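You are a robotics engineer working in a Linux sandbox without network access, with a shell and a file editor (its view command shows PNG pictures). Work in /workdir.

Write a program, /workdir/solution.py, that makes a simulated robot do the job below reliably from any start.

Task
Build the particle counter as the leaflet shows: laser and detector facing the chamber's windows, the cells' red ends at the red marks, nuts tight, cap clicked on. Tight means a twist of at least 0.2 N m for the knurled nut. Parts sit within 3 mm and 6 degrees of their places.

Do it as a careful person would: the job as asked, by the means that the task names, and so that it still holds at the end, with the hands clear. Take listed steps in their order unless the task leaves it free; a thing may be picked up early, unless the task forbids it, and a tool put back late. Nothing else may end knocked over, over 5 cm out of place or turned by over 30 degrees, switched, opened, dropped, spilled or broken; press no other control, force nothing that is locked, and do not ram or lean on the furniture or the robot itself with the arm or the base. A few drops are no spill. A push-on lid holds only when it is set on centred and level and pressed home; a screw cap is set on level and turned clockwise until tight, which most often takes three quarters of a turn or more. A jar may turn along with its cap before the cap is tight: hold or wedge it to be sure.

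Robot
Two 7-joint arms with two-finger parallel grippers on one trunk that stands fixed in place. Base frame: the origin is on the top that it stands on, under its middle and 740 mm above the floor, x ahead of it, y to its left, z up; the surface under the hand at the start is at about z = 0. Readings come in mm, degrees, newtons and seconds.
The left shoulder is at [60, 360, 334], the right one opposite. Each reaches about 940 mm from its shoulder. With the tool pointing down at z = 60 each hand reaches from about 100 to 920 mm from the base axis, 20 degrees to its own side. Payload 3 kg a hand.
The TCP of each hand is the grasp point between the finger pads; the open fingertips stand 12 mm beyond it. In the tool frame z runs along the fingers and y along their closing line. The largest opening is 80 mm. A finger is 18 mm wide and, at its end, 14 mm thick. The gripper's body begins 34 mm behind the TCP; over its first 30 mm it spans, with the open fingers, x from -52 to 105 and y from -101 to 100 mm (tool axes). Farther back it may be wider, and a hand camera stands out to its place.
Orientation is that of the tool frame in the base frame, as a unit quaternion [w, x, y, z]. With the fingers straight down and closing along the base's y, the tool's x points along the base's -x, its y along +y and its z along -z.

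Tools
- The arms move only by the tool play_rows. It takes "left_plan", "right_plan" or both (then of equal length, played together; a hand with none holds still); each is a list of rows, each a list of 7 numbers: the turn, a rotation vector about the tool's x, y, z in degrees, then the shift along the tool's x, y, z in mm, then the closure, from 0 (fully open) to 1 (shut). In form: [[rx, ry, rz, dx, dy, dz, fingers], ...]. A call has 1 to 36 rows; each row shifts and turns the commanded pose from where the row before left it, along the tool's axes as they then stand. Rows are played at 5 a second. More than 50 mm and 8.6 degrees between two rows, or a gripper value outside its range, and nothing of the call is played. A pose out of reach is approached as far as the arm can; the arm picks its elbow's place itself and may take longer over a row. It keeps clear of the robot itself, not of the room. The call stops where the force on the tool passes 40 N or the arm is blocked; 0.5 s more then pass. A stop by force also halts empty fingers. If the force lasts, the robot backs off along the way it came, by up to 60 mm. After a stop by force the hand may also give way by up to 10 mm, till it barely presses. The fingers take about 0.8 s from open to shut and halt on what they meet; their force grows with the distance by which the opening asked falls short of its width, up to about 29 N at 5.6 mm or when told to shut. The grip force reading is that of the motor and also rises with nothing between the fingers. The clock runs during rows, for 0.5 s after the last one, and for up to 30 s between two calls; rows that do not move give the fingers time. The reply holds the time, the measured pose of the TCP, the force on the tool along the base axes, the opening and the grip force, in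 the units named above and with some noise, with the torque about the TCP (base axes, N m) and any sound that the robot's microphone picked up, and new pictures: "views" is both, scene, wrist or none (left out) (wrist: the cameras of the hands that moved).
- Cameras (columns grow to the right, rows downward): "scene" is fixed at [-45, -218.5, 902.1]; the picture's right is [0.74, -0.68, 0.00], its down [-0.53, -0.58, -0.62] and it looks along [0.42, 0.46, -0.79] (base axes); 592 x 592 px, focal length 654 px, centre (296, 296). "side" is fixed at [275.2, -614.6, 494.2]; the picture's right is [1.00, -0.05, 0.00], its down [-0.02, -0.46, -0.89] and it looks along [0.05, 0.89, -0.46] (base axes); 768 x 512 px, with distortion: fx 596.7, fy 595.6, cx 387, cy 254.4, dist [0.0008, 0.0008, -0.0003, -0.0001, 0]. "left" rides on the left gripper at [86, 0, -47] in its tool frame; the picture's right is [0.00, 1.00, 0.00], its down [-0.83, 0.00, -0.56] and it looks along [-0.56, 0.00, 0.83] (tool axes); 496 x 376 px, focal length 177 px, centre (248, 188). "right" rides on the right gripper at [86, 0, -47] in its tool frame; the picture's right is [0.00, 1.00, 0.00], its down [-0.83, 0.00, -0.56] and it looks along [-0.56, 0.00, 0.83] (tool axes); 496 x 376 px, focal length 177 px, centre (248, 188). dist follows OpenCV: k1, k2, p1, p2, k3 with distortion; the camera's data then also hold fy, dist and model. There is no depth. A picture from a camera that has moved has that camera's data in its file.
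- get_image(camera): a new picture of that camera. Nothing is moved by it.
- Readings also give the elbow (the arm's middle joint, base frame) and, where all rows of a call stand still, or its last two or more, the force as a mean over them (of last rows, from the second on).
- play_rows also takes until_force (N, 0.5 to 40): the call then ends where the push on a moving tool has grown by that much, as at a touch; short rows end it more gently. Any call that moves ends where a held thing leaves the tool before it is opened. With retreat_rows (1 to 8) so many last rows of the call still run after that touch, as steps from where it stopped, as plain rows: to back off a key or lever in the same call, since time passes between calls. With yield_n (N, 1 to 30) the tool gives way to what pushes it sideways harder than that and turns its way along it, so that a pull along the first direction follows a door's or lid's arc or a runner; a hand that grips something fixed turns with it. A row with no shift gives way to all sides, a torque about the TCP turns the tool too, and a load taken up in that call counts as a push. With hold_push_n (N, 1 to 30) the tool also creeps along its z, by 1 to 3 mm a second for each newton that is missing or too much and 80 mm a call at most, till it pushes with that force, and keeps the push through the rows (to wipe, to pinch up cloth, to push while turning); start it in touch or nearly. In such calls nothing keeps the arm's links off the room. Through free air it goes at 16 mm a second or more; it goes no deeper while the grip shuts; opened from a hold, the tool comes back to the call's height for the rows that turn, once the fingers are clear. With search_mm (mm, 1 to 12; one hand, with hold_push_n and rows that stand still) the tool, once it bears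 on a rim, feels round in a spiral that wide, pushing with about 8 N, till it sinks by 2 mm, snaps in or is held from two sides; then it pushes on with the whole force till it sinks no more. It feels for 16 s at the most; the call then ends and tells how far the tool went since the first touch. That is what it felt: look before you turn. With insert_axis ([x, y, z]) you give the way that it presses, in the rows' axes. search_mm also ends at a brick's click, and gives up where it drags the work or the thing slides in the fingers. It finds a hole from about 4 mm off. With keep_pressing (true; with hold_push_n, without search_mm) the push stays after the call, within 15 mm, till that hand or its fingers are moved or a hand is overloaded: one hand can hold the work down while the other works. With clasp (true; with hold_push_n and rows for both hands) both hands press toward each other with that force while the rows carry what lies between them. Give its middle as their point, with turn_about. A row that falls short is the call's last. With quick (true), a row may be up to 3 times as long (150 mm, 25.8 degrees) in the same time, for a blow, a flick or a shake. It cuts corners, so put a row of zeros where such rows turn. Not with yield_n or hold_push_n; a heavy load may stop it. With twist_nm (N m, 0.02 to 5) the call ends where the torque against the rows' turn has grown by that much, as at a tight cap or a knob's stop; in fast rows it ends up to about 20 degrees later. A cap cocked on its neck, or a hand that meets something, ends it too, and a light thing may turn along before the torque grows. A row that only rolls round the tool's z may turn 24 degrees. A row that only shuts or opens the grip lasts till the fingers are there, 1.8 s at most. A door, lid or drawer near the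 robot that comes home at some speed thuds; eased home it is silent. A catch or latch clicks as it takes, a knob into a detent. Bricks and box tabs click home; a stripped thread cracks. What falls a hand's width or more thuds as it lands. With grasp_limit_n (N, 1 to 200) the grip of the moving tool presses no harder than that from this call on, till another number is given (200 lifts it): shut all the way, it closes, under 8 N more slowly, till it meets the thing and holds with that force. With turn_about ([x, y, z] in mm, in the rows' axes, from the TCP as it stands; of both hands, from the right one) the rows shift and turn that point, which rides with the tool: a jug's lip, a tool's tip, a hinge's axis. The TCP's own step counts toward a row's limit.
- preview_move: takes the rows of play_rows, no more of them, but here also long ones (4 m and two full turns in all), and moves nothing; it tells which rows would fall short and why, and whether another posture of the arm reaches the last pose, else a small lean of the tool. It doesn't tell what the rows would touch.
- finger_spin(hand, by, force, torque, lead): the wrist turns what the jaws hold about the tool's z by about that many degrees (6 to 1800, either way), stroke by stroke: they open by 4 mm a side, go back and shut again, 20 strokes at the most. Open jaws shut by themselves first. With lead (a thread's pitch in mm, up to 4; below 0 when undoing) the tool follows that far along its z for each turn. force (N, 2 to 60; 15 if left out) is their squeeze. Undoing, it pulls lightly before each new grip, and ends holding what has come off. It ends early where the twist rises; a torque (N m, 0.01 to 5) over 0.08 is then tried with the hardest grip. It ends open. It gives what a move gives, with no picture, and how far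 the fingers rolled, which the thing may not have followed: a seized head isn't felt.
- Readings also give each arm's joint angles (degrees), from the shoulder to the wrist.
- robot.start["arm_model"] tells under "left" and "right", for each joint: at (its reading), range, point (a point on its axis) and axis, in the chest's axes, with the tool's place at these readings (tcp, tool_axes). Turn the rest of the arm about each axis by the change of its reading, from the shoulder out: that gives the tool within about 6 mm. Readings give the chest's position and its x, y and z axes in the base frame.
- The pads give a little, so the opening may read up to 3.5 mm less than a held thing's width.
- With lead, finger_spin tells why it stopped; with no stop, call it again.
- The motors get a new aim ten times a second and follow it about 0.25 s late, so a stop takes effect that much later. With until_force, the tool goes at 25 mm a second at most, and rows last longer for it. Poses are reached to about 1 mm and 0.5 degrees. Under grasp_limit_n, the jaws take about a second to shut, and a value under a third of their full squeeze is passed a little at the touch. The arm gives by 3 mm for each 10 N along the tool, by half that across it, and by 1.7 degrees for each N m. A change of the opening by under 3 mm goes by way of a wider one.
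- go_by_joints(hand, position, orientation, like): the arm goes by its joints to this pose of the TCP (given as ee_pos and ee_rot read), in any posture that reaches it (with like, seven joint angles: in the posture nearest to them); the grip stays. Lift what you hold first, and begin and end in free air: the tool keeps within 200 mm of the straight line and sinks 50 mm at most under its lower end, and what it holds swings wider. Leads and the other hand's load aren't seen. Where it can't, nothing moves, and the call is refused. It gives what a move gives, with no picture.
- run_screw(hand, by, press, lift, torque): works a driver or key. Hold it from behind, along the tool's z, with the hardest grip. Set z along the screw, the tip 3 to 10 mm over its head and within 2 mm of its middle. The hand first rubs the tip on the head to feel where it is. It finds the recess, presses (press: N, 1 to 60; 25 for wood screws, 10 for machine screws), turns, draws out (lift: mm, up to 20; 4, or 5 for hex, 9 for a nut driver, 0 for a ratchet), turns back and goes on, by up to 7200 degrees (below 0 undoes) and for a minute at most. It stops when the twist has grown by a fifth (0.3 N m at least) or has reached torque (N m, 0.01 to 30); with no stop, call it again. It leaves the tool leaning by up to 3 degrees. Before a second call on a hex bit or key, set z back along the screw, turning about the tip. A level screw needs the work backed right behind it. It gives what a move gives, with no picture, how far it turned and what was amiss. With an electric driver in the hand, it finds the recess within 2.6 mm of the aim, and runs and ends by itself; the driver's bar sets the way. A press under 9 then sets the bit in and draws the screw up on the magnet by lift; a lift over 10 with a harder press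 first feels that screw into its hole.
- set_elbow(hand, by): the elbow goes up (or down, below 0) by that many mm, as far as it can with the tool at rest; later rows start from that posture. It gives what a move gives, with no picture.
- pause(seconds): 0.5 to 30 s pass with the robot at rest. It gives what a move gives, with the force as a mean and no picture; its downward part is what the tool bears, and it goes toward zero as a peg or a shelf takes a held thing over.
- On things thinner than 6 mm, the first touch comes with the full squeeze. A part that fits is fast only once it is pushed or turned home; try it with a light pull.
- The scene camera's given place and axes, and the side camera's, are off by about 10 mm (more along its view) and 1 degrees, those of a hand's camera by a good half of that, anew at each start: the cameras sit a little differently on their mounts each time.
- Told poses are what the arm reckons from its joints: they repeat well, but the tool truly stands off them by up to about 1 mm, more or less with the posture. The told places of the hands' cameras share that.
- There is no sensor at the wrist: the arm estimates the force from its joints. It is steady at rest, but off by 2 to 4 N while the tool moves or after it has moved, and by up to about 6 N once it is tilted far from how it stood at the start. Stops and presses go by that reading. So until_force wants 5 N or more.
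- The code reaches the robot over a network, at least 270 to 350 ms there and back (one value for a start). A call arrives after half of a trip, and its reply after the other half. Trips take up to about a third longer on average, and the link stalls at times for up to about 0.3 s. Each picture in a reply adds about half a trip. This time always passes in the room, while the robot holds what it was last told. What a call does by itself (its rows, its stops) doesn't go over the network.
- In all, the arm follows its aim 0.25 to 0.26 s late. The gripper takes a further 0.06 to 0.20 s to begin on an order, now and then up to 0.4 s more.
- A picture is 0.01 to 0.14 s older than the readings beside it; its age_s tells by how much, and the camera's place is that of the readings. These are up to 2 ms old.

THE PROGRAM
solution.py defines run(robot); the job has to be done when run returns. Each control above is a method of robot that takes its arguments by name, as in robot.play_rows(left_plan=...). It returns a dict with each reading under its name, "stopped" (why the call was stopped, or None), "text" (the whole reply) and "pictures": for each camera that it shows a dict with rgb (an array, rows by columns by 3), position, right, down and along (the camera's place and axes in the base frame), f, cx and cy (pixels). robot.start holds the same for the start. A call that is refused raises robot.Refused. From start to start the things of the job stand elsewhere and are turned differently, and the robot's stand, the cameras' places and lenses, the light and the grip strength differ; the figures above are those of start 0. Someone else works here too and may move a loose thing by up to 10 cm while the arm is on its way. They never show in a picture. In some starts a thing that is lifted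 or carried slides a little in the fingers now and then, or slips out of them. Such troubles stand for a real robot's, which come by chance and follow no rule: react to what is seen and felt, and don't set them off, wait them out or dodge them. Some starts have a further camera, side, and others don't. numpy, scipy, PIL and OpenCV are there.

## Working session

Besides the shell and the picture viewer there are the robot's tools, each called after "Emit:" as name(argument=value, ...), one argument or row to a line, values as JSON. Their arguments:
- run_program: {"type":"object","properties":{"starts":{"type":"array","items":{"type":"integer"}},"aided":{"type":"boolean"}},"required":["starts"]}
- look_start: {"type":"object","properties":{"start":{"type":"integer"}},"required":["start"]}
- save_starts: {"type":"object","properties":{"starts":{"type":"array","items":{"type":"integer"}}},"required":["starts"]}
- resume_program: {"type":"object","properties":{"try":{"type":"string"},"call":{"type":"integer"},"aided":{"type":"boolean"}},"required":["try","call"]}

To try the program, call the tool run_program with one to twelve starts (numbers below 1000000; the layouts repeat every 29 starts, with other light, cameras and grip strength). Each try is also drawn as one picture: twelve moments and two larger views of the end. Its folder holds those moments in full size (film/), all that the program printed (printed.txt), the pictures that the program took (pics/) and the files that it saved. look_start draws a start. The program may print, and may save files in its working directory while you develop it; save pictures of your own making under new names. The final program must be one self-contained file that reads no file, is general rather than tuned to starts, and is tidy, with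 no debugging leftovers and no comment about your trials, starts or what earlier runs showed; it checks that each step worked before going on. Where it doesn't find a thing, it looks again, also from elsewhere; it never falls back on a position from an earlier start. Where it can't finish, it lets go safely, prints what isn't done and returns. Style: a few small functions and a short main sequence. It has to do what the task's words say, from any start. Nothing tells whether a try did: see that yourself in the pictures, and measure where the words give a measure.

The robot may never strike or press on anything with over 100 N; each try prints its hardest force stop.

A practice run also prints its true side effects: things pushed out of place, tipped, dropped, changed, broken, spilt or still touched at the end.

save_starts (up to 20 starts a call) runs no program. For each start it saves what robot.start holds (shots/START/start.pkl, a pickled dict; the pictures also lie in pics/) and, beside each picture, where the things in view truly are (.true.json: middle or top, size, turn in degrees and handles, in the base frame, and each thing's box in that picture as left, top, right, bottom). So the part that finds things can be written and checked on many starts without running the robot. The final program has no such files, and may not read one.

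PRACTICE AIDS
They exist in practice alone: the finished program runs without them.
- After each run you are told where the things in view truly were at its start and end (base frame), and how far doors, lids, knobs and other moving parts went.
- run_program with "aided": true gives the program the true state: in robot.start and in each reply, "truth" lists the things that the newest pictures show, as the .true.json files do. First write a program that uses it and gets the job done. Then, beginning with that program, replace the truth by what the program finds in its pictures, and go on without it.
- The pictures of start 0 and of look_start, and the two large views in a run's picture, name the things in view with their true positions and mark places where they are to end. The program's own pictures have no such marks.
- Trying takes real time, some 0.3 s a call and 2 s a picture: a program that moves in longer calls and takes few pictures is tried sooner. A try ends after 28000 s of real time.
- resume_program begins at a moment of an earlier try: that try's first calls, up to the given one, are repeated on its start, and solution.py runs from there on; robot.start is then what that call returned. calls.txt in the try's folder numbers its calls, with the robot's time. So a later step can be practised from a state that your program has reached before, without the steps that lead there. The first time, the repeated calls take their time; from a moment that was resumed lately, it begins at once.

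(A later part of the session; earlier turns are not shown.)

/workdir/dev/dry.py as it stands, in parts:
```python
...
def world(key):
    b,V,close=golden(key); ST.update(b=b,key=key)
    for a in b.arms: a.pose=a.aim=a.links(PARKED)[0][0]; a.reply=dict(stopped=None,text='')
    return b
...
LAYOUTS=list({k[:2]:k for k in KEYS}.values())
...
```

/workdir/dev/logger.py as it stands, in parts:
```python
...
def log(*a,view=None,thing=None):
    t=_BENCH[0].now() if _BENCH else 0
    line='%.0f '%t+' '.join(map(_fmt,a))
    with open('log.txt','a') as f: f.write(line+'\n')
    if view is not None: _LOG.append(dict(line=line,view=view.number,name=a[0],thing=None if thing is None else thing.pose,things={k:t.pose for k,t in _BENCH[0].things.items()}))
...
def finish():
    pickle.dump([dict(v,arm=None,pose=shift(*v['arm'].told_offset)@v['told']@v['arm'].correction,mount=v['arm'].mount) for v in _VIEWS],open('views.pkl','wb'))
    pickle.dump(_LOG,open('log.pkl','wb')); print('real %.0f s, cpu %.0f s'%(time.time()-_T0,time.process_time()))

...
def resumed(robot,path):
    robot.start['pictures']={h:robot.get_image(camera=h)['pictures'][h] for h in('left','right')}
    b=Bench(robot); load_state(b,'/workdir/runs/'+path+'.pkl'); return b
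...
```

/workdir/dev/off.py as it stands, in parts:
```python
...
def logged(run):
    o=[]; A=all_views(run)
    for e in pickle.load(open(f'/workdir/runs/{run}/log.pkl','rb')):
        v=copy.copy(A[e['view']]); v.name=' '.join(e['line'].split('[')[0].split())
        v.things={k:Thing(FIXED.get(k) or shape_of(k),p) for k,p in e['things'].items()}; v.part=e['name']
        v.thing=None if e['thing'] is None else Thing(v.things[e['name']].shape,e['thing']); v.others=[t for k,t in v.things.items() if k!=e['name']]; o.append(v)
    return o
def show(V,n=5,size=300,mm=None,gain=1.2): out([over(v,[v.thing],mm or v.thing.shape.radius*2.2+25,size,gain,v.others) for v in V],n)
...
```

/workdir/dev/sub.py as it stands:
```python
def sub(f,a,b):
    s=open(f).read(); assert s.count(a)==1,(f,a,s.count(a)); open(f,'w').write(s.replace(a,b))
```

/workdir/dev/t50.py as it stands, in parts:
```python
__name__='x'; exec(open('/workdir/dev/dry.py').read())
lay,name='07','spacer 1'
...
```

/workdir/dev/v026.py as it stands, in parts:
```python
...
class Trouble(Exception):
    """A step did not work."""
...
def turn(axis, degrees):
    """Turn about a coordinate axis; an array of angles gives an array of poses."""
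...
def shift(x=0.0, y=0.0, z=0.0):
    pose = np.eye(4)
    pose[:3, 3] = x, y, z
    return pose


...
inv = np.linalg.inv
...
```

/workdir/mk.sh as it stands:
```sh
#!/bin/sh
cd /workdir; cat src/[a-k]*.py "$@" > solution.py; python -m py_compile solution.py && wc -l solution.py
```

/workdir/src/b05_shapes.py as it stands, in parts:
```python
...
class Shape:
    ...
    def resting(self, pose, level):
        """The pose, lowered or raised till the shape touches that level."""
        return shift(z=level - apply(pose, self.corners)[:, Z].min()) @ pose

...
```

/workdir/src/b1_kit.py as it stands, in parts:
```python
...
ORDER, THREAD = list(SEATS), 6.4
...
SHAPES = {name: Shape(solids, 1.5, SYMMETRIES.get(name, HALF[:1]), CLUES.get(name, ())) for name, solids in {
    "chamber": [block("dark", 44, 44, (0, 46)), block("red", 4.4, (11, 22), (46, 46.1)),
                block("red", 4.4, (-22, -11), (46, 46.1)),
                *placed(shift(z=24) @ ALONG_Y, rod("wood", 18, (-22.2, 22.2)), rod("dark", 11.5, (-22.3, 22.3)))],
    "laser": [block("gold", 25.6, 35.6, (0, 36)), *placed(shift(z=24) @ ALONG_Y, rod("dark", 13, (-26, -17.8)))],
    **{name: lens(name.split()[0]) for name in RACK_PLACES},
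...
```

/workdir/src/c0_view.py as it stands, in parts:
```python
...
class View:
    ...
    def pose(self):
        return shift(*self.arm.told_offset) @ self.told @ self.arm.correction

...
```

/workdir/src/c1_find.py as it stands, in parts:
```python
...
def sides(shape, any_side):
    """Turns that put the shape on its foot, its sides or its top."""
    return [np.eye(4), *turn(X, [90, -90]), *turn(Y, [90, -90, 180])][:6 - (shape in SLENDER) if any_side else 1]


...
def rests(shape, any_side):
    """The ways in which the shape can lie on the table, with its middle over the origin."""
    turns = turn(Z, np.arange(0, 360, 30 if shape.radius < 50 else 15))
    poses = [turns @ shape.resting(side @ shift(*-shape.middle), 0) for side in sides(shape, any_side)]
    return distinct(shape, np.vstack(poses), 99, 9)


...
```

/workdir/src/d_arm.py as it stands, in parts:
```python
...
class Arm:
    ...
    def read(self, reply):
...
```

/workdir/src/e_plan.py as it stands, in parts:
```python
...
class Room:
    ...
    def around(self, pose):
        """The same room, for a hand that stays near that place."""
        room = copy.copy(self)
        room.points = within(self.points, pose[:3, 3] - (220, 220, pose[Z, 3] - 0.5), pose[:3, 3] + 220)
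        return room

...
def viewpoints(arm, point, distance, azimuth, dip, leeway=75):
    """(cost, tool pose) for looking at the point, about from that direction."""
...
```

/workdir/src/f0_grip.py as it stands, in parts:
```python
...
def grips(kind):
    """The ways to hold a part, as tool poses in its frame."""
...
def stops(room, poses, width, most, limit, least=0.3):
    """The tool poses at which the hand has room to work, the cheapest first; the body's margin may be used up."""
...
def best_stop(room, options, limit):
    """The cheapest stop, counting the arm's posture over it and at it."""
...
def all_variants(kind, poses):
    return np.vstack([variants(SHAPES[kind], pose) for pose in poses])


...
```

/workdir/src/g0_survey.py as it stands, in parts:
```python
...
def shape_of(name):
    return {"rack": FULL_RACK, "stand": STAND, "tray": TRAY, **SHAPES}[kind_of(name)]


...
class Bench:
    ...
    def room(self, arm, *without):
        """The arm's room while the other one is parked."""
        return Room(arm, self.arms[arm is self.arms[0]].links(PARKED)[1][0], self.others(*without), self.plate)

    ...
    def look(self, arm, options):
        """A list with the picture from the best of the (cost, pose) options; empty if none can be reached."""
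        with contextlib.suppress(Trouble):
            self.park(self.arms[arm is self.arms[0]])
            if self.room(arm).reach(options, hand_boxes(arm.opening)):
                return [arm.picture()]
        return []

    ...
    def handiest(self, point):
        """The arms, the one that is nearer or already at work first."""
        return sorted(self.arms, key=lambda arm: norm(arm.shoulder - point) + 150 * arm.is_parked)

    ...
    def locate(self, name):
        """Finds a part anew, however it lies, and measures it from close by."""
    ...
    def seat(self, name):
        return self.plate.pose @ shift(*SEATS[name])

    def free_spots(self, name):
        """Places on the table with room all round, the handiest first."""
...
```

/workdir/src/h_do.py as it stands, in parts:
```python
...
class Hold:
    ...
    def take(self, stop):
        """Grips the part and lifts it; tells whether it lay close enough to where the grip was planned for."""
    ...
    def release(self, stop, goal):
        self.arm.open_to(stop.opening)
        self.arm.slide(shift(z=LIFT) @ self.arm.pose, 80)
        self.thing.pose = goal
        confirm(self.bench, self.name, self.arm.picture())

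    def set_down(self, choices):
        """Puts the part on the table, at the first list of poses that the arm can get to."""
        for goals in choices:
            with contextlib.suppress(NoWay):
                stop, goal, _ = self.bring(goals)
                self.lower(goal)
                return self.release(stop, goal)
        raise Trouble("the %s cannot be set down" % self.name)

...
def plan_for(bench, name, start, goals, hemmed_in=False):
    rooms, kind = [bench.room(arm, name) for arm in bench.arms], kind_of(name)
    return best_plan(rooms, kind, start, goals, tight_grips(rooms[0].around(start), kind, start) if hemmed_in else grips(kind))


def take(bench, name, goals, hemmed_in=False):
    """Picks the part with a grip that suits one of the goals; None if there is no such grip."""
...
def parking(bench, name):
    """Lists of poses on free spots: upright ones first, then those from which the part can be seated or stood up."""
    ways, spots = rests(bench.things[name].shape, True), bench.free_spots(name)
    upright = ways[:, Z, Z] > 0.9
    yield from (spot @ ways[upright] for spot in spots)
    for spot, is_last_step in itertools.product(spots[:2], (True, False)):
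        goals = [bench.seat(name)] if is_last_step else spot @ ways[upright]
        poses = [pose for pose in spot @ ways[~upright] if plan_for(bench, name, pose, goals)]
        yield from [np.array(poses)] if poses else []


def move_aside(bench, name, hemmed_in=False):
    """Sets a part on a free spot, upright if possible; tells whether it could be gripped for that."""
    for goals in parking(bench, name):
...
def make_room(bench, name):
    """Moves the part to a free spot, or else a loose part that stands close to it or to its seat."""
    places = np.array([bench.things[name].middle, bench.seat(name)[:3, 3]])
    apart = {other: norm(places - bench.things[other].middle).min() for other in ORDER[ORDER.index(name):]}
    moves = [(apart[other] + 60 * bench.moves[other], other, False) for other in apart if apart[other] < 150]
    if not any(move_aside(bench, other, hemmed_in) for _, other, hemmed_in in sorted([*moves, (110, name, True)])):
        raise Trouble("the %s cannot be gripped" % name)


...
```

Emit:
run_program(
  starts=[104,105,107,108,109],
)

```text
start 104: the program ran to its end; ended at 972 s after 352 calls; force stops 0; side effects: none; picture: runs/035_start104/film.png
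truly, at the start (base frame, mm): focusing lens middle [307.0, 302.0, 31.0], turned -95.0 degrees; aperture plate middle [303.0, 248.0, 31.0], turned -95.0 degrees; shaping lens middle [298.0, 195.0, 31.0], turned -95.0 degrees; beam stop middle [309.0, 329.0, 31.0], turned -95.0 degrees; collecting lens middle [301.0, 222.0, 31.0], turned -95.0 degrees; detector plate middle [305.0, 275.0, 31.0], turned -95.0 degrees; laser module middle [215.0, -36.0, 18.0], turned -159.0 degrees; scattering chamber middle [210.0, 323.0, 23.0], turned 29.0 degrees; sheath sleeve middle [524.0, 197.0, 12.0], turned -93.0 degrees; sample jet middle [449.0, -110.0, 28.0], turned -4.0 degrees; exhaust capsule middle [413.0, -148.0, 37.0], turned 71.0 degrees; air pump middle [539.0, -322.0, 22.0], turned 64.0 degrees; battery cell middle [363.0, -318.0, 9.0], turned 12.0 degrees; battery cell middle [342.0, -396.0, 9.0], turned 58.0 degrees; spacer sleeve middle [375.0, 195.0, 7.0], turned 154.0 degrees; spacer sleeve middle [270.0, 143.0, 7.0], turned 117.0 degrees
truly, at the end (base frame, mm): focusing lens middle [420.0, 28.0, 29.0], turned -90.0 degrees; aperture plate middle [420.0, 6.0, 29.0], turned -90.0 degrees; shaping lens middle [420.0, -16.0, 29.0], turned -90.0 degrees; beam stop middle [420.0, -106.0, 29.0], turned -90.0 degrees; collecting lens middle [420.0, -132.0, 29.0], turned -89.0 degrees; detector plate middle [420.0, -162.0, 29.0], turned -90.0 degrees; laser module middle [420.0, 64.0, 26.0], turned -91.0 degrees; scattering chamber middle [420.0, -61.0, 31.0], turned 90.0 degrees; sheath sleeve middle [420.0, -61.0, 54.0], turned -138.0 degrees; sample jet middle [420.0, -61.0, 71.0], turned -17.0 degrees; exhaust capsule middle [430.0, -255.0, 28.0], turned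 56.0 degrees; air pump middle [539.0, -322.0, 22.0], turned 64.0 degrees; battery cell middle [363.0, -318.0, 9.0], turned 12.0 degrees; battery cell middle [342.0, -396.0, 9.0], turned 58.0 degrees; spacer sleeve middle [411.0, 205.0, 7.0], turned 73.0 degrees; spacer sleeve middle [270.0, 143.0, 7.0], turned 117.0 degrees
Not done: cap, cell 1, cell 2, spacer 1, spacer 2, capsule, pump, board, nut 1, nut 2 (the cap does not get to its place).
real 1901 s, cpu 1125 s

start 105: the program ran to its end; ended at 1566 s after 683 calls; force stops 0; side effects: none; picture: runs/035_start105/film.png
truly, at the start (base frame, mm): focusing lens middle [269.0, 376.0, 31.0], turned -116.0 degrees; aperture plate middle [245.0, 327.0, 31.0], turned -116.0 degrees; shaping lens middle [222.0, 278.0, 31.0], turned -116.0 degrees; beam stop middle [280.0, 400.0, 31.0], turned -116.0 degrees; collecting lens middle [233.0, 303.0, 31.0], turned -116.0 degrees; detector plate middle [257.0, 351.0, 31.0], turned -116.0 degrees; laser module middle [314.0, 473.0, 18.0], turned 76.0 degrees; scattering chamber middle [195.0, 473.0, 23.0], turned 157.0 degrees; sheath sleeve middle [500.0, 349.0, 12.0], turned -36.0 degrees; sample jet middle [412.0, 413.0, 20.0], turned 42.0 degrees; exhaust capsule middle [147.0, 83.0, 28.0], turned 41.0 degrees; air pump middle [310.0, -312.0, 22.0], turned -89.0 degrees; battery cell middle [158.0, -205.0, 9.0], turned -70.0 degrees; battery cell middle [294.0, -137.0, 9.0], turned -158.0 degrees; spacer sleeve middle [442.0, 323.0, 7.0], turned -42.0 degrees; spacer sleeve middle [214.0, 45.0, 7.0], turned -58.0 degrees
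truly, at the end (base frame, mm): focusing lens middle [420.0, 128.0, 29.0], turned 91.0 degrees; aperture plate middle [420.0, 106.0, 29.0], turned 90.0 degrees; shaping lens middle [420.0, 84.0, 29.0], turned -90.0 degrees; beam stop middle [420.0, -6.0, 29.0], turned -91.0 degrees; collecting lens middle [420.0, -32.0, 29.0], turned 90.0 degrees; detector plate middle [420.0, -62.0, 29.0], turned -90.0 degrees; laser module middle [420.0, 164.0, 26.0], turned -91.0 degrees; scattering chamber middle [420.0, 39.0, 31.0], turned 90.0 degrees; sheath sleeve middle [421.0, 39.0, 54.0], turned -50.0 degrees; sample jet middle [421.0, 39.0, 71.0], turned 13.0 degrees; exhaust capsule middle [327.0, 48.0, 36.0], turned 10.0 degrees; air pump middle [327.0, 91.0, 30.0], turned -90.0 degrees; battery cell middle [308.0, 156.0, 17.0], turned -90.0 degrees; battery cell middle [345.0, 156.0, 17.0], turned -90.0 degrees; spacer sleeve middle [327.0, -78.0, 15.0], turned -117.0 degrees; spacer sleeve middle [327.0, -2.0, 15.0], turned -133.0 degrees
real 1410 s, cpu 171 s

start 107: the program ran to its end; ended at 1530 s after 627 calls; force stops 0; side effects: none; picture: runs/035_start107/film.png
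truly, at the start (base frame, mm): focusing lens middle [352.0, 280.0, 31.0], turned -89.0 degrees; aperture plate middle [353.0, 226.0, 31.0], turned -89.0 degrees; shaping lens middle [353.0, 172.0, 31.0], turned -89.0 degrees; beam stop middle [352.0, 307.0, 31.0], turned -89.0 degrees; collecting lens middle [353.0, 199.0, 31.0], turned -89.0 degrees; detector plate middle [352.0, 253.0, 31.0], turned -89.0 degrees; laser module middle [104.0, 97.0, 18.0], turned -89.0 degrees; scattering chamber middle [159.0, 198.0, 23.0], turned -76.0 degrees; sheath sleeve middle [493.0, -178.0, 12.0], turned 137.0 degrees; sample jet middle [288.0, 251.0, 20.0], turned -1.0 degrees; exhaust capsule middle [325.0, -151.0, 36.0], turned -128.0 degrees; air pump middle [435.0, -273.0, 22.0], turned -18.0 degrees; battery cell middle [340.0, -359.0, 9.0], turned 73.0 degrees; battery cell middle [344.0, -463.0, 9.0], turned -29.0 degrees; spacer sleeve middle [168.0, 26.0, 7.0], turned 8.0 degrees; spacer sleeve middle [250.0, 264.0, 7.0], turned -61.0 degrees
truly, at the end (base frame, mm): focusing lens middle [420.0, 28.0, 29.0], turned -90.0 degrees; aperture plate middle [420.0, 6.0, 29.0], turned -90.0 degrees; shaping lens middle [420.0, -16.0, 29.0], turned -90.0 degrees; beam stop middle [420.0, -106.0, 29.0], turned -90.0 degrees; collecting lens middle [420.0, -132.0, 29.0], turned -90.0 degrees; detector plate middle [420.0, -162.0, 29.0], turned -90.0 degrees; laser module middle [420.0, 64.0, 26.0], turned -90.0 degrees; scattering chamber middle [420.0, -61.0, 31.0], turned -90.0 degrees; sheath sleeve middle [420.0, -61.0, 54.0], turned 151.0 degrees; sample jet middle [420.0, -61.0, 71.0], turned -1.0 degrees; exhaust capsule middle [328.0, -52.0, 36.0], turned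 -142.0 degrees; air pump middle [327.0, -9.0, 30.0], turned -90.0 degrees; battery cell middle [345.0, 57.0, 17.0], turned -90.0 degrees; battery cell middle [309.0, 57.0, 17.0], turned -90.0 degrees; spacer sleeve middle [327.0, -102.0, 15.0], turned 38.0 degrees; spacer sleeve middle [327.0, -178.0, 15.0], turned -33.0 degrees
real 1432 s, cpu 187 s

start 108: the program ran to its end; ended at 1595 s after 659 calls; force stops 0; side effects: none; picture: runs/035_start108/film.png
truly, at the start (base frame, mm): focusing lens middle [421.0, 668.0, 31.0], turned -86.0 degrees; aperture plate middle [425.0, 614.0, 31.0], turned -86.0 degrees; shaping lens middle [429.0, 561.0, 31.0], turned -86.0 degrees; beam stop middle [419.0, 695.0, 31.0], turned -86.0 degrees; collecting lens middle [427.0, 587.0, 31.0], turned -86.0 degrees; detector plate middle [423.0, 641.0, 31.0], turned -86.0 degrees; laser module middle [574.0, 627.0, 18.0], turned 10.0 degrees; scattering chamber middle [282.0, 728.0, 23.0], turned -126.0 degrees; sheath sleeve middle [137.0, 592.0, 12.0], turned -105.0 degrees; sample jet middle [473.0, 298.0, 20.0], turned 119.0 degrees; exhaust capsule middle [381.0, 263.0, 36.0], turned 41.0 degrees; air pump middle [480.0, 411.0, 22.0], turned 41.0 degrees; battery cell middle [65.0, 148.0, 9.0], turned 7.0 degrees; battery cell middle [332.0, 41.0, 16.0], turned 111.0 degrees; spacer sleeve middle [497.0, 134.0, 7.0], turned 96.0 degrees; spacer sleeve middle [483.0, 192.0, 7.0], turned 176.0 degrees
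truly, at the end (base frame, mm): focusing lens middle [420.0, 429.0, 29.0], turned -90.0 degrees; aperture plate middle [420.0, 407.0, 29.0], turned -90.0 degrees; shaping lens middle [420.0, 384.0, 29.0], turned -91.0 degrees; beam stop middle [420.0, 294.0, 29.0], turned -90.0 degrees; collecting lens middle [420.0, 268.0, 29.0], turned -90.0 degrees; detector plate middle [420.0, 238.0, 29.0], turned -90.0 degrees; laser module middle [420.0, 464.0, 26.0], turned -90.0 degrees; scattering chamber middle [420.0, 339.0, 31.0], turned 90.0 degrees; sheath sleeve middle [420.0, 340.0, 54.0], turned -150.0 degrees; sample jet middle [421.0, 340.0, 71.0], turned 122.0 degrees; exhaust capsule middle [327.0, 348.0, 36.0], turned 56.0 degrees; air pump middle [327.0, 390.0, 30.0], turned -91.0 degrees; battery cell middle [345.0, 457.0, 17.0], turned -90.0 degrees; battery cell middle [308.0, 457.0, 17.0], turned -90.0 degrees; spacer sleeve middle [327.0, 299.0, 15.0], turned 81.0 degrees; spacer sleeve middle [327.0, 222.0, 15.0], turned -154.0 degrees
real 1450 s, cpu 204 s

start 109: the program ran to its end; ended at 1927 s after 912 calls; force stops 0; side effects: none; picture: runs/035_start109/film.png
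truly, at the start (base frame, mm): focusing lens middle [319.0, 347.0, 31.0], turned -102.0 degrees; aperture plate middle [307.0, 295.0, 31.0], turned -102.0 degrees; shaping lens middle [296.0, 242.0, 31.0], turned -102.0 degrees; beam stop middle [325.0, 374.0, 31.0], turned -102.0 degrees; collecting lens middle [302.0, 268.0, 31.0], turned -102.0 degrees; detector plate middle [313.0, 321.0, 31.0], turned -102.0 degrees; laser module middle [444.0, 456.0, 18.0], turned -180.0 degrees; scattering chamber middle [223.0, 305.0, 23.0], turned -99.0 degrees; sheath sleeve middle [458.0, 223.0, 12.0], turned -6.0 degrees; sample jet middle [322.0, 17.0, 28.0], turned -70.0 degrees; exhaust capsule middle [443.0, 174.0, 36.0], turned 3.0 degrees; air pump middle [290.0, -337.0, 22.0], turned -15.0 degrees; battery cell middle [168.0, -230.0, 9.0], turned -64.0 degrees; battery cell middle [342.0, -210.0, 16.0], turned 91.0 degrees; spacer sleeve middle [176.0, 370.0, 7.0], turned -113.0 degrees; spacer sleeve middle [255.0, -5.0, 7.0], turned -172.0 degrees
truly, at the end (base frame, mm): focusing lens middle [420.0, 128.0, 29.0], turned -90.0 degrees; aperture plate middle [420.0, 106.0, 29.0], turned -90.0 degrees; shaping lens middle [420.0, 84.0, 29.0], turned -90.0 degrees; beam stop middle [420.0, -6.0, 29.0], turned -89.0 degrees; collecting lens middle [420.0, -32.0, 29.0], turned -89.0 degrees; detector plate middle [420.0, -62.0, 29.0], turned -90.0 degrees; laser module middle [420.0, 164.0, 26.0], turned -90.0 degrees; scattering chamber middle [420.0, 39.0, 31.0], turned -90.0 degrees; sheath sleeve middle [421.0, 39.0, 54.0], turned 25.0 degrees; sample jet middle [421.0, 39.0, 71.0], turned -67.0 degrees; exhaust capsule middle [327.0, 47.0, 36.0], turned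 3.0 degrees; air pump middle [327.0, 90.0, 30.0], turned -90.0 degrees; battery cell middle [345.0, 157.0, 17.0], turned -90.0 degrees; battery cell middle [308.0, 156.0, 17.0], turned -90.0 degrees; spacer sleeve middle [327.0, -78.0, 15.0], turned 157.0 degrees; spacer sleeve middle [327.0, -2.0, 15.0], turned 159.0 degrees
real 1669 s, cpu 273 s
```

```bash
cd /workdir; cat /tmp/dry07.txt; dev/L 035_start104 580 1000 | awk '{k=$2$3$4; if(k!=p)print; p=k}' | head -70
```

```text
07_7 509s 80: ASIDE jet [410, -95] | SPACER 1 NO PLAN | ASIDE nut 1 [230, 125] | SPACER 1 NO PLAN | ASIDE capsule [490, 425] | spacer 1 r 4+6+6 | pump r 3+10+6
593 cap located [75.7 -28.4] [499.9 117.9 7.0] [0 0 -1.0]
593 cap no plan
593 spacer 2 plan left 0.36 0.41 0.15
627 spacer 2 seen 0.70 [-0.1 -0.1 0 0 0 -0.5]
630 spacer 2 left down None [0 0.1 0.6 0.1 0.1 0] slant -1.00
632 spacer 2 shut -0.70 [0 0.1 0.2 0.1 0.1 0] [2.4 -1.2 0.3]
638 spacer 2 in hand 0.39 0.59 0.59 [-1.8 0 0.7 0 2.4 0]
643 spacer 2 lowered F [0.9 0 -0.2] [1.8 -1.2 -1.0] 
647 spacer 2 seen 0.65 [0.1 -0.3 0 0 0 -0.2]
647 cap no plan
647 spacer 2 plan left 0.36 0.16 0.16
681 spacer 2 seen 0.61 [0 -0.1 0 0 0 0]
684 spacer 2 left down None [0.2 0.4 0.1 -0.1 0 0.1] slant -1.00
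686 spacer 2 shut -0.40 [0.1 0.3 0.2 -0.1 0 0.1] [2.2 -2.0 -0.7]
690 spacer 2 in hand 0.41 0.59 0.59 [-1.6 0 0.6 0 2.2 0]
696 spacer 2 lowered F [0.5 -0.3 -0.2] [2.0 0.1 -0.7] 
700 spacer 2 seen 0.60 [-0.4 0 0 0 0 0.3]
700 cap no plan
700 spacer 2 plan left 0.36 0.14 0.14
734 spacer 2 seen 0.54 [0.1 -0.1 0 0 0 -0.1]
738 spacer 2 left down None [0.4 -0.1 0.4 -0.1 0.1 -0.2] slant -1.00
739 spacer 2 shut -0.70 [0.4 -0.1 0.3 0.1 0.2 -0.2] [1.0 -0.2 0.2]
743 spacer 2 in hand 0.44 0.57 0.57 [-1.5 0 0.8 0 1.8 0]
749 spacer 2 lowered F [0.8 -0.3 -0.1] [2.2 -0.2 0.5] 
753 spacer 2 seen 0.61 [-0.4 -1.0 0 0 0 0.1]
753 cap no plan
753 spacer 2 plan left 0.36 0.16 0.16
786 spacer 2 seen 0.62 [0.1 0 0 0 0 -0.1]
790 spacer 2 left down None [-0.4 0.1 0 -0.1 0.1 -0.3] slant -1.00
792 spacer 2 shut -0.70 [-0.6 0 0 -0.1 0.1 -0.3] [2.0 -1.9 0.6]
796 spacer 2 in hand 0.38 0.59 0.59 [-1.8 0 0.7 0 2.4 0]
801 spacer 2 lowered F [0.3 -0.6 -0.5] [1.8 -0.3 0.5] 
805 spacer 2 seen 0.60 [-0.5 0.5 0 0 0 0.1]
805 cap no plan
805 spacer 2 plan left 0.36 0.15 0.15
839 spacer 2 seen 0.61 [0.4 0 0 0 0 0.3]
842 spacer 2 left down None [0.3 -0.4 -0.4 -0.1 0 -0.4] slant -1.00
844 spacer 2 shut -1.00 [0.1 -0.5 -0.4 -0.1 0 -0.4] [0.7 -1.6 1.1]
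848 spacer 2 in hand 0.44 0.60 0.60 [-1.6 0 0.8 0 2.6 0]
853 spacer 2 lowered F [0.1 0.5 -0.3] [1.8 -1.3 -1.7] 
857 spacer 2 seen 0.62 [0 -0.5 0 0 0 0.5]
857 cap no plan
857 spacer 2 plan left 0.36 0.15 0.15
892 spacer 2 seen 0.55 [0.2 -0.3 0 0 0 0]
895 spacer 2 left down None [0.5 0 0.5 0 0.1 -0.1] slant -1.00
896 spacer 2 shut -1.00 [0.5 0 0.4 0 0.1 -0.1] [1.8 -0.1 -0.1]
901 spacer 2 in hand 0.44 0.59 0.59 [-1.5 0 0.9 0 2.0 0]
906 spacer 2 lowered F [0.2 0.1 0.2] [0.7 0.4 -0.4] 
910 spacer 2 seen 0.64 [-0.8 0 0 0 0 -0.1]
910 cap no plan
910 spacer 2 plan left 0.36 0.16 0.16
946 spacer 2 seen 0.62 [0.2 0.4 0 0 0 0.3]
949 spacer 2 left down None [0.5 0.3 0.3 0.3 0 0] slant -1.00
950 spacer 2 shut -0.40 [0.4 0.1 0.4 0.3 0 0] [1.7 -1.7 0.3]
956 spacer 2 in hand 0.44 0.58 0.58 [-1.4 0 0.8 0 2.0 0]
962 spacer 2 lowered F [0.5 -0.2 0.1] [2.8 -1.0 -0.6] 
966 spacer 2 seen 0.63 [-0.9 -0.2 0 0 0 -0.3]
```

```bash
cd /workdir && cat > dev/E <<'EOF'
#!/bin/sh
# events of runs
for r in "$@"; do echo "== $r refused $(grep -c refused /workdir/$r/swings.txt)"; grep -E "TROUBLE|no plan|SLID|STOPPED|not in the hand|pressed| end " /workdir/$r/log.txt | grep -v "cap pressed None\|^ " | sed 's/it sank and bears again, or is held from/sank/; s/\] \[.*//' | uniq | cut -c1-90 | tr '\n' '|'; echo; done
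EOF
chmod +x dev/E; dev/E runs/035_start10[5789]
```

```text
== runs/035_start105 refused 4
117 chamber no plan|158 chamber TROUBLE Lost chamber|179 chamber no plan|331 red lens no plan|351 red lens SLID|390 red lens TROUBLE Lost red lens|1286 nut 2 SLID|
== runs/035_start107 refused 0
348 blue lens pressed sank [-0.7 -0.2 -0.4|536 cell 1 no plan|567 cell 1 SLID|
== runs/035_start108 refused 8
354 laser TROUBLE Lost laser|423 red lens SLID|515 purple lens SLID|550 yellow lens SLID|562 yellow lens pressed sank [0.5 -2.5 -1.8|701 cell 1 SLID|715 cell 1 pressed sank [-0.6 -1.4 0.5|839 spacer 2 pressed sank [0.8 -0.6 -0.2|865 capsule not in the hand -19.50|865 capsule TROUBLE Lost capsule|
== runs/035_start109 refused 0
296 laser SLID|299 laser SLID|358 red lens SLID|574 cell 1 no plan|604 cell 1 SLID|709 spacer 2 no plan|806 spacer 2 TROUBLE Lost spacer 2|943 nut 1 SLID|
```

```bash
cd /workdir && dev/L 035_start104 500 600 | awk '{k=$2$3$4; if(k!=p)print; p=k}' | head -40; grep "surveyed" runs/035_start104/log.txt | grep -E "cap |nut|spacer"; rm -f v/s.png; cat > dev/t51.py <<'EOF'
exec(open('/workdir/dev/off.py').read())
V=logged('035_start104')
W=[v for v in V if v.part=='cap'][:8]
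show(W,4,300)
EOF
python dev/t51.py
```

```text
500 yellow lens seen 0.54 [-0.3 0.2 0 0 0 -0.2]
500 yellow lens DONE install
500 sleeve plan right 0.54 0.25 0.08
512 sleeve seen 0.56 [-0.6 0.4 0 0 0 -0.2]
516 sleeve right down None [-0.3 0 0.6 -0.2 0 0] slant -1.00
517 sleeve shut -0.50 [-0.3 0 0.5 -0.2 -0.1 0] [-0.4 -0.6 0.3]
526 sleeve in hand 0.45 0.49 0.49 [-0.6 0 0.5 0 -1.0 0]
532 sleeve lowered F [0 0.2 -0.5] [-0.9 -1.0 0.5] 
536 sleeve seen 0.33 [-0.6 0.5 0 0 0 0.1]
536 sleeve DONE install
536 jet plan right 0.57 0.08 0.08
544 jet seen 0.53 [-0.4 0 0 0 0 -0.3]
548 jet right down None [0 -0.3 0.3 -0.2 0 0.1] slant -1.00
549 jet shut -0.90 [0.1 -0.4 0.3 -0.2 0 0.1] [0.2 -0.1 0.4]
556 jet in hand 0.23 0.26 0.26 [0.3 0 -0.9 0 -0.4 0]
561 jet lowered F [0.2 0 -0.5] [-1.0 -0.8 1.4] 
566 jet seen 0.62 [-0.1 0 0 0 0 -0.3]
566 jet DONE install
566 cap plan right 0.36 0.20 1.08
573 cap seen -0.27 [0 0 0 0 0 0]
573 cap TROUBLE Lost cap
593 cap located [75.7 -28.4] [499.9 117.9 7.0] [0 0 -1.0]
593 cap no plan
593 spacer 2 plan left 0.36 0.41 0.15
121 nut 1 surveyed 0.71 [241.9 -238.9 7.1] 1.00
121 nut 2 surveyed 0.68 [222.4 -93.8 7.1] 1.00
121 spacer 1 surveyed 0.66 [269.8 142.4 7.0] 1.00
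121 spacer 2 surveyed 0.67 [375.5 194.2 7.0] 1.00
121 cap surveyed 0.77 [463.6 174.1 7.0] 1.00
```

View /workdir/v/s.png

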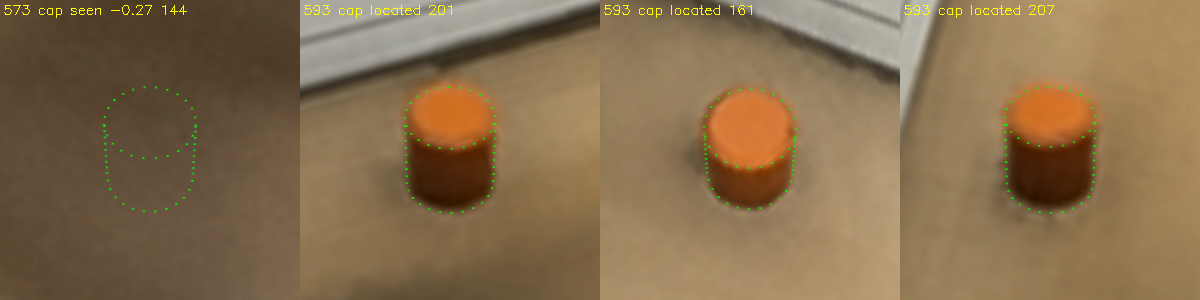

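```bash
cd /workdir && grep -E "DONE" runs/034_start102/log.txt | sed -n 9,11p; grep -n pause runs/034_start102/calls.txt | sed -n 9,11p; cat > dev/main2.py <<'EOF'
def run(robot):
    b=resumed(robot,'034_start102/jet')
    try:
        name='cap'
        for zz in (0,-1):
            ways=rests(SHAPES[name],True); spot=b.free_spots(name)[0]
            ways=ways[np.abs(ways[:,Z,Z]-zz)<.1]
            hold=take(b,name,spot@ways); hold.set_down([spot@ways]); th=b.things[name]; log('placed',th.middle,th.pose[:3,Z])
            for sgn in (1,-1):
                heading=np.degrees(np.arctan2(sgn*th.pose[Y,Z],sgn*th.pose[X,Z]))
                for arm in b.handiest(th.middle)[:1]:
                    for d,dip in ((140,42),(200,60)):
                        for view in b.look(arm,viewpoints(arm,th.middle,d,heading,dip,45)): log(name,'end',sgn,d,view=view,thing=th)
    except Exception: traceback.print_exc(-3)
    finally: finish()
EOF
./mk.sh dev/logger.py dev/main2.py
```

```text
487 sleeve DONE install
513 jet DONE install
540 cap DONE install
210:210 488.2 s pause
224:224 514.9 s pause
238:238 541.6 s pause
1934 solution.py
```

Emit:
resume_program(
  try="034_start102",
  call=224,
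)

```text
start 102: the program ran to its end; ended at 516 s after 2 calls; force stops 0; side effects: none; picture: runs/036_start102/film.png
truly, at the start (base frame, mm): focusing lens middle [345.0, 397.0, 31.0], turned -89.0 degrees; aperture plate middle [346.0, 343.0, 31.0], turned -89.0 degrees; shaping lens middle [347.0, 289.0, 31.0], turned -89.0 degrees; beam stop middle [345.0, 424.0, 31.0], turned -89.0 degrees; collecting lens middle [346.0, 316.0, 31.0], turned -89.0 degrees; detector plate middle [346.0, 370.0, 31.0], turned -89.0 degrees; laser module middle [160.0, -87.0, 18.0], turned -93.0 degrees; scattering chamber middle [137.0, 164.0, 23.0], turned 113.0 degrees; sheath sleeve middle [238.0, 244.0, 12.0], turned -108.0 degrees; sample jet middle [390.0, 27.0, 28.0], turned 20.0 degrees; exhaust capsule middle [463.0, 355.0, 28.0], turned 33.0 degrees; air pump middle [412.0, -222.0, 22.0], turned 2.0 degrees; battery cell middle [339.0, -319.0, 9.0], turned -116.0 degrees; battery cell middle [283.0, -215.0, 16.0], turned 90.0 degrees; spacer sleeve middle [344.0, -151.0, 7.0], turned 108.0 degrees; spacer sleeve middle [447.0, 242.0, 7.0], turned -68.0 degrees
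truly, at the end (base frame, mm): focusing lens middle [420.0, 128.0, 29.0], turned -89.0 degrees; aperture plate middle [420.0, 106.0, 29.0], turned -89.0 degrees; shaping lens middle [420.0, 84.0, 29.0], turned -90.0 degrees; beam stop middle [420.0, -6.0, 29.0], turned -89.0 degrees; collecting lens middle [420.0, -32.0, 29.0], turned -90.0 degrees; detector plate middle [420.0, -62.0, 29.0], turned -90.0 degrees; laser module middle [420.0, 164.0, 26.0], turned -90.0 degrees; scattering chamber middle [420.0, 39.0, 31.0], turned 90.0 degrees; sheath sleeve middle [420.0, 39.0, 54.0], turned -123.0 degrees; sample jet middle [420.0, 39.0, 71.0], turned 50.0 degrees; exhaust capsule middle [463.0, 355.0, 28.0], turned 33.0 degrees; air pump middle [412.0, -222.0, 22.0], turned 2.0 degrees; battery cell middle [339.0, -319.0, 9.0], turned -116.0 degrees; battery cell middle [283.0, -215.0, 16.0], turned 90.0 degrees; spacer sleeve middle [344.0, -151.0, 7.0], turned 108.0 degrees; spacer sleeve middle [447.0, 242.0, 7.0], turned -68.0 degrees
Traceback (most recent call last):
  File "solution.py", line 1927, in run
    hold=take(b,name,spot@ways); hold.set_down([spot@ways]); th=b.things[name]; log('placed',th.middle,th.pose[:3,Z])
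                                 ^^^^^^^^^^^^^
AttributeError: 'NoneType' object has no attribute 'set_down'
real 248 s, cpu 5 s
```

```bash
cd /workdir && cat > dev/t52.py <<'EOF'
__name__='x'; exec(open('/workdir/dev/dry.py').read())
def case(a):
    name,k=a
    b=world([k for k in LAYOUTS if k[:2]=='15'][0])
    for o in ORDER[:ORDER.index(name)]: b.things[o].pose=b.seat(o)
    th=b.things[name]; sh=th.shape; spot=b.free_spots(name)[0]
    th.pose=spot@turn(Z,40)@sh.resting(sides(sh,True)[k]@shift(*-sh.middle),0)
    path=[]; t0=time.process_time()
    for step in range(4):
        p=plan_for(b,name,th.pose,[b.seat(name)])
        if p: path.append('seat %.0f'%p.cost); break
        for goals in parking(b,name):
            p=plan_for(b,name,th.pose,goals)
            if p: break
        if not p: path.append('STUCK'); break
        th.pose=p.end.pose@inv(p.grip.pose); path.append('%s %.0f'%(th.pose[Z,:3].round().astype(int).tolist(),p.cost))
    return '%s side %d: %s (%.0fs)'%(name,k,' > '.join(path),time.process_time()-t0)
C=[]
for name in sys.argv[1:]:
    name=name.replace('_',' '); sh=shape_of(name); seen=[]
    for k,s in enumerate(sides(sh,True)):
        up=(s@np.eye(4))[Z,:3]
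        if not any(np.abs(sh.symmetries[:,:3,:3]@up-u).max(1).min()<.1 for u in seen): 
            seen.append(up)
            if k: C.append((name,k))
if __name__=='x':
    import multiprocessing as mp
    def work(part):
        for a in part: sys.stdout.write(case(a)+'\n'); sys.stdout.flush()
    P=[mp.Process(target=work,args=(C[i::2],)) for i in range(2)]
    [p.start() for p in P]; [p.join() for p in P]
EOF
timeout 575 python dev/t52.py cap spacer_1 nut_1 sleeve jet capsule chamber laser white_lens green_lens pump board 2>&1 | sort
```

```text
board side 1: [0, 0, 1] 10 > seat 2 (3s)
board side 2: STUCK (74s)
board side 3: [-1, 0, 0] 2 > seat 15 (7s)
board side 4: [0, 0, 1] 12 > seat 2 (1s)
board side 5: [1, 0, 0] 11 > [0, 0, 1] 10 > seat 2 (33s)
cap side 1: seat 9 (2s)
cap side 5: STUCK (64s)
capsule side 1: [-1, 0, 0] 1 > seat 13 (39s)
chamber side 1: seat 15 (2s)
chamber side 3: [-1, 0, 0] 1 > seat 13 (10s)
chamber side 5: [-1, 0, 0] 10 > seat 13 (8s)
green lens side 1: [0, 0, 1] 16 > seat 2 (3s)
green lens side 2: [0, -1, 0] 1 > seat 11 (14s)
green lens side 3: [-1, 0, 0] 1 > seat 16 (14s)
green lens side 4: [0, 0, 1] 13 > seat 1 (1s)
green lens side 5: STUCK (99s)
jet side 1: seat 12 (2s)
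laser side 1: seat 8 (2s)
laser side 2: seat 16 (2s)
laser side 3: [-1, 0, 0] 1 > seat 9 (13s)
laser side 4: [0, 0, 1] 9 > seat 1 (1s)
laser side 5: [0, -1, 0] 8 > seat 14 (13s)
nut 1 side 1: seat 12 (3s)
nut 1 side 5: STUCK (95s)
pump side 1: seat 14 (3s)
pump side 2: [0, 0, 1] 7 > seat 2 (4s)
pump side 3: seat 14 (0s)
pump side 4: [0, 0, 1] 7 > seat 1 (1s)
pump side 5: [-1, 0, 0] 6 > seat 18 (13s)
sleeve side 1: seat 10 (2s)
sleeve side 5: [1, 0, 0] 11 > seat 11 (21s)
spacer 1 side 1: STUCK (79s)
white lens side 1: [0, 0, 1] 16 > seat 1 (2s)
white lens side 3: [-1, 0, 0] 1 > seat 16 (10s)
white lens side 5: STUCK (47s)
```

```bash
cd /workdir && grep -n "def resting" -A6 src/b05_shapes.py; cat > /tmp/e4.py <<'EOF'
exec(open('/workdir/dev/sub.py').read())
sub('src/h_do.py','''    """Lists of poses on free spots: upright ones first, then those from which the part can be seated or stood up."""
    ways, spots = rests(bench.things[name].shape, True), bench.free_spots(name)
    upright = ways[:, Z, Z] > 0.9
    yield from (spot @ ways[upright] for spot in spots)
    for spot, is_last_step in itertools.product(spots[:2], (True, False)):
        goals = [bench.seat(name)] if is_last_step else spot @ ways[upright]
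        poses = [pose for pose in spot @ ways[~upright] if plan_for(bench, name, pose, goals)]
        yield from [np.array(poses)] if poses else []
''','''    """Lists of poses on free spots: upright ones first, then those from which the part can be seated or stood up.

    A small part that has fallen over can be turned only by a hand that stays a little higher."""
    thing, spots = bench.things[name], bench.free_spots(name)
    ways, levels = rests(thing.shape, True), [shift(z=z) for z in (0, 6, 12) if not z or thing.pose[Z, Z] < 0.7]
    upright = ways[:, Z, Z] > 0.9
    yield from (level @ spot @ ways[upright] for level in levels for spot in spots)
    for spot, is_last_step in itertools.product(spots[:2], (True, False)):
        goals = [bench.seat(name)] if is_last_step else spot @ ways[upright]
        poses = [pose for pose in spot @ ways[~upright] if plan_for(bench, name, pose, goals)]
        yield from (level @ np.array(poses) for level in levels if poses)
''')
sub('src/h_do.py','return self.release(stop, goal)\n        raise Trouble("the %s cannot be set down"','return self.release(stop, self.thing.shape.resting(goal, 0))\n        raise Trouble("the %s cannot be set down"')
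sub('src/h_do.py','''    moves = [(apart[other] + 60 * bench.moves[other], other, False) for other in apart if apart[other] < 150]
    if not any(move_aside(bench, other, hemmed_in) for _, other, hemmed_in in sorted([*moves, (110, name, True)])):
''','''    moves = sorted([(apart[other] + 45 * bench.moves[other], other, False) for other in apart] + [(110, name, True)])
    if not any(move_aside(bench, other, hemmed_in) for cost, other, hemmed_in in moves if cost < 150):
''')
sub('dev/t52.py',"th.pose=p.end.pose@inv(p.grip.pose); path.append('%s %.0f'%(th.pose[Z,:3].round().astype(int).tolist(),p.cost))","th.pose=p.end.pose@inv(p.grip.pose); h=th.pose[2,3]; th.pose=sh.resting(th.pose,0); path.append('%s h%.0f %.0f'%(th.pose[Z,:3].round().astype(int).tolist(),h-th.pose[2,3],p.cost))")
EOF
python /tmp/e4.py;  timeout 575 python dev/t52.py cap spacer_1 nut_1 capsule white_lens 2>&1 | sort
```

```text
94:    def resting(self, pose, level):
95-        """The pose, lowered or raised till the shape touches that level."""
96-        return shift(z=level - apply(pose, self.corners)[:, Z].min()) @ pose
97-
98-    def depth_of(self, points):
99-        """How deep the points lie inside."""
100-        return np.max([-(points @ p[:, :3].T + p[:, 3]).max(1) for p in self.planes], 0)
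cap side 1: seat 9 (2s)
cap side 5: [1, 0, 0] h12 18 > seat 13 (33s)
capsule side 1: [-1, 0, 0] h0 1 > seat 13 (53s)
nut 1 side 1: seat 12 (4s)
nut 1 side 5: [1, 0, 0] h6 10 > seat 12 (43s)
spacer 1 side 1: STUCK (109s)
white lens side 1: [0, 0, 1] h-0 16 > seat 1 (2s)
white lens side 3: [-1, 0, 0] h0 1 > seat 16 (16s)
white lens side 5: [0, 1, 0] h12 21 > [0, 0, 1] h-0 12 > seat 1 (27s)
```

```bash
cd /workdir && cat > /tmp/e4.py <<'EOF'
exec(open('/workdir/dev/sub.py').read())
sub('src/h_do.py','if is_last_step else spot @ ways[upright]','if is_last_step else levels[-1] @ spot @ ways[upright]')
EOF
python /tmp/e4.py;  timeout 575 python dev/t52.py spacer_1 2>&1 | sort; cat > dev/t53.py <<'EOF'
__name__='x'; exec(open('/workdir/dev/dry.py').read())
b=world([k for k in LAYOUTS if k[:2]=='15'][0]); name='spacer 1'; sh=shape_of(name); spot=b.free_spots(name)[0]
ways=rests(sh,True); print(ways[:,Z,Z].round(1))
for h in (0,6,12,18):
  r=[]
  for yaw in (0,45,90,135):
    p=spot@turn(Z,yaw)@sh.resting(turn(X,90)@shift(*-sh.middle),0); pl=plan_for(b,name,p,shift(z=h)@spot@ways[ways[:,Z,Z]>.9]); r.append(pl and '%.1f %.1f %.1f'%(pl.grip.cost,pl.start.cost,pl.end.cost))
  print(h,r)
EOF
python dev/t53.py
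```

```text
spacer 1 side 1: [-1, 0, 0] h-0 1 > [0, 0, -1] h6 18 > seat 2 (106s)
[1. 0. 0. 0. 0. 0. 0.]
0 [None, None, None, None]
6 [None, None, None, None]
12 [None, None, None, None]
18 [None, None, None, None]
```

```bash
cd /workdir && cat > dev/t53.py <<'EOF'
__name__='x'; exec(open('/workdir/dev/dry.py').read())
b=world([k for k in LAYOUTS if k[:2]=='15'][0]); name='spacer 1'; sh=shape_of(name); spot=b.free_spots(name)[0]; print(spot[:2,3])
ways=rests(sh,True); rooms=[b.room(a,name) for a in b.arms]; here=rooms[0].around(spot)
p=spot@turn(Z,90)@sh.resting(turn(X,90)@shift(*-sh.middle),0)
S=all_variants('spacer',[p]); 
for h in (6,12,18):
  E=all_variants('spacer',shift(z=h)@spot@ways[:1]); R=[]
  for g in grips('spacer'):
    a=stops(here,S@g.pose,g.width,20,30); e=a and stops(here,E@g.pose,g.width,12,30)
    if e: R.append((g.cost+a[0].cost+e[0].cost,g.cost,a[0].cost,e[0].cost,a[0].pose[Z,X],e[0].pose[Z,X],a[0].pose[Z,3],*[best_stop(r,s,99).cost for r in rooms for s in (a,e)]))
  print(h,len(R)); print(np.array(sorted(R)[:3]).round(1))
print(len(S),np.unique(S[:,Z,X].round(2)))
EOF
python dev/t53.py
```

```text
[ 350.   -175.08]
6 0
[]
12 0
[]
18 0
[]
80 [-1.   -0.99 -0.95 -0.89 -0.81 -0.71 -0.59 -0.45 -0.31 -0.16  0.    0.16  0.31  0.45  0.59  0.71  0.81  0.89  0.95  0.99  1.  ]
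```

```bash
cd /workdir && cat >> dev/t53.py <<'EOF'
E=all_variants('spacer',shift(z=12)@spot@ways[:1]); seen=set()
for g in grips('spacer'):
    l=round(np.degrees(np.arctan2(g.pose[X,Z],-g.pose[Z,Z])))
    if abs(l) in (25,35,45,55,65) and g.cost<3.5:
        a=stops(here,S@g.pose,g.width,20,30); e=stops(here,E@g.pose,g.width,12,30)
        if a or e: print(l,g.pose[:3,3].round(0),'%.1f'%g.cost,g.pose[1,1].round(),bool(a),bool(e),end=' | ') if (l,bool(a),bool(e),g.pose[1,1].round()) not in seen else 0; seen.add((l,bool(a),bool(e),g.pose[1,1].round()))
EOF
python dev/t53.py | tail -1
```

```text
-25 [0. 0. 7.] 0.0 1.0 False True | -35 [0. 0. 7.] 0.0 1.0 False True | -45 [0. 0. 7.] 0.0 1.0 False True | -55 [2. 0. 9.] 0.0 1.0 False True | -65 [10.  0. 11.] 0.7 1.0 True False | 65 [-10.   0.  11.] 0.7 1.0 True False | 55 [-10.   0.  14.] 1.9 1.0 True False | 35 [0. 0. 7.] 0.0 1.0 False True | 25 [0. 0. 7.] 0.0 1.0 False True | 
```

```bash
cd /workdir && sed -i 's/for z in (0, 6, 12) if not z/for z in (0, 7, 14, 21) if not z/' src/h_do.py && cat > dev/main2.py <<'EOF'
def run(robot):
    b=resumed(robot,'034_start102/jet')
    try:
        name='cap'
        for zz in (0,-1):
            ways=rests(SHAPES[name],True); spot=b.free_spots(name)[0]
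            ways=ways[np.abs(ways[:,Z,Z]-zz)<.1]
            for h in (7,14,21,28):
                goals=shift(z=h)@spot@ways; hold=take(b,name,goals)
                if hold: break
            if not hold:
                for k in range(6):
                    p=spot@rests(SHAPES[name],True)[1+k]
                    if plan_for(b,name,p,goals): break
                hold=take(b,name,[p]); hold.set_down([[p]]); hold=take(b,name,goals)
            try: hold.set_down([goals])
            except Lost: pass
            b.locate(name)
            th=b.things[name]; log('placed',h,th.middle,th.pose[:3,Z])
            for sgn in (1,-1):
                heading=np.degrees(np.arctan2(sgn*th.pose[Y,Z],sgn*th.pose[X,Z]))
                for arm in b.handiest(th.middle)[:1]:
                    for d,dip in ((140,42),(200,60)):
                        for view in b.look(arm,viewpoints(arm,th.middle,d,heading,dip,45)): log(name,'end',sgn,d,view=view,thing=th)
    except Exception: traceback.print_exc(-3)
    finally: finish()
EOF
./mk.sh dev/logger.py dev/main2.py
```

```text
1948 solution.py
```

Emit:
resume_program(
  try="034_start102",
  call=224,
)

```text
start 102: the program ran to its end; ended at 551 s after 12 calls; force stops 0; side effects: pc cap is still touched; picture: runs/037_start102/film.png
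truly, at the start (base frame, mm): focusing lens middle [345.0, 397.0, 31.0], turned -89.0 degrees; aperture plate middle [346.0, 343.0, 31.0], turned -89.0 degrees; shaping lens middle [347.0, 289.0, 31.0], turned -89.0 degrees; beam stop middle [345.0, 424.0, 31.0], turned -89.0 degrees; collecting lens middle [346.0, 316.0, 31.0], turned -89.0 degrees; detector plate middle [346.0, 370.0, 31.0], turned -89.0 degrees; laser module middle [160.0, -87.0, 18.0], turned -93.0 degrees; scattering chamber middle [137.0, 164.0, 23.0], turned 113.0 degrees; sheath sleeve middle [238.0, 244.0, 12.0], turned -108.0 degrees; sample jet middle [390.0, 27.0, 28.0], turned 20.0 degrees; exhaust capsule middle [463.0, 355.0, 28.0], turned 33.0 degrees; air pump middle [412.0, -222.0, 22.0], turned 2.0 degrees; battery cell middle [339.0, -319.0, 9.0], turned -116.0 degrees; battery cell middle [283.0, -215.0, 16.0], turned 90.0 degrees; spacer sleeve middle [344.0, -151.0, 7.0], turned 108.0 degrees; spacer sleeve middle [447.0, 242.0, 7.0], turned -68.0 degrees
truly, at the end (base frame, mm): focusing lens middle [420.0, 128.0, 29.0], turned -89.0 degrees; aperture plate middle [420.0, 106.0, 29.0], turned -89.0 degrees; shaping lens middle [420.0, 84.0, 29.0], turned -90.0 degrees; beam stop middle [420.0, -6.0, 29.0], turned -89.0 degrees; collecting lens middle [420.0, -32.0, 29.0], turned -90.0 degrees; detector plate middle [420.0, -62.0, 29.0], turned -90.0 degrees; laser module middle [420.0, 164.0, 26.0], turned -90.0 degrees; scattering chamber middle [420.0, 39.0, 31.0], turned 90.0 degrees; sheath sleeve middle [420.0, 39.0, 54.0], turned -123.0 degrees; sample jet middle [420.0, 39.0, 71.0], turned 50.0 degrees; exhaust capsule middle [463.0, 355.0, 28.0], turned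 33.0 degrees; air pump middle [412.0, -222.0, 22.0], turned 2.0 degrees; battery cell middle [339.0, -319.0, 9.0], turned -116.0 degrees; battery cell middle [283.0, -215.0, 16.0], turned 90.0 degrees; spacer sleeve middle [344.0, -151.0, 7.0], turned 108.0 degrees; spacer sleeve middle [447.0, 242.0, 7.0], turned -68.0 degrees
Traceback (most recent call last):
  File "solution.py", line 1938, in run
    try: hold.set_down([goals])
         ~~~~~~~~~~~~~^^^^^^^^^
  File "solution.py", line 1623, in set_down
    raise Trouble("the %s cannot be set down" % self.name)
<run_path>.Trouble: the cap cannot be set down
real 28 s, cpu 11 s
```

```bash
cd /workdir && cat runs/037_start102/log.txt | uniq | cut -c1-140; cat runs/037_start102/swings.txt | cut -c1-200
```

```text
515 cap no plan
515 cap plan right 1.75 3.97 15.46
536 cap seen 0.65 [-0.2 -0.5 -0.0 0.0 -0.0 -0.1]
540 cap right down None [0.1 0.4 -0.7 0.1 -0.0 -0.0] slant -0.82
541 cap shut -0.80 [0.5 0.4 -0.5 -0.0 -0.0 -0.1] [-2.5 -2.4 -0.2]
543 cap lifted None -0.80
551 cap in hand 0.28 0.37 0.46 [-0.8 0.0 -0.8 -0.0 -9.4 0.0]
551 cap SLID
right 37.0 16.5 10.7 130.0 -5.7 33.9 -127.9 77.0 22.5 -12.4 100.2 -37.0 48.8 89.0 76.0 22.4 -11.2 100.2 -37.7 49.1 89.3 ok
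right 76.0 22.4 -11.2 100.2 -37.7 49.1 89.3 90.8 47.8 -30.2 101.3 -26.5 25.8 95.0 90.7 47.9 -30.1 101.2 -26.6 25.9 95.0 ok
right 90.9 47.9 -30.2 101.2 -26.4 26.0 95.0 93.2 36.2 -27.9 100.0 -57.5 43.6 -65.0 90.4 35.5 -24.4 99.7 -59.8 45.0 -64.0 ok
right 90.4 35.5 -24.4 99.7 -59.8 45.0 -64.0 86.0 48.3 -20.0 94.9 -65.6 41.9 -53.0 84.8 47.9 -18.6 94.9 -66.7 42.4 -52.8 ok
```

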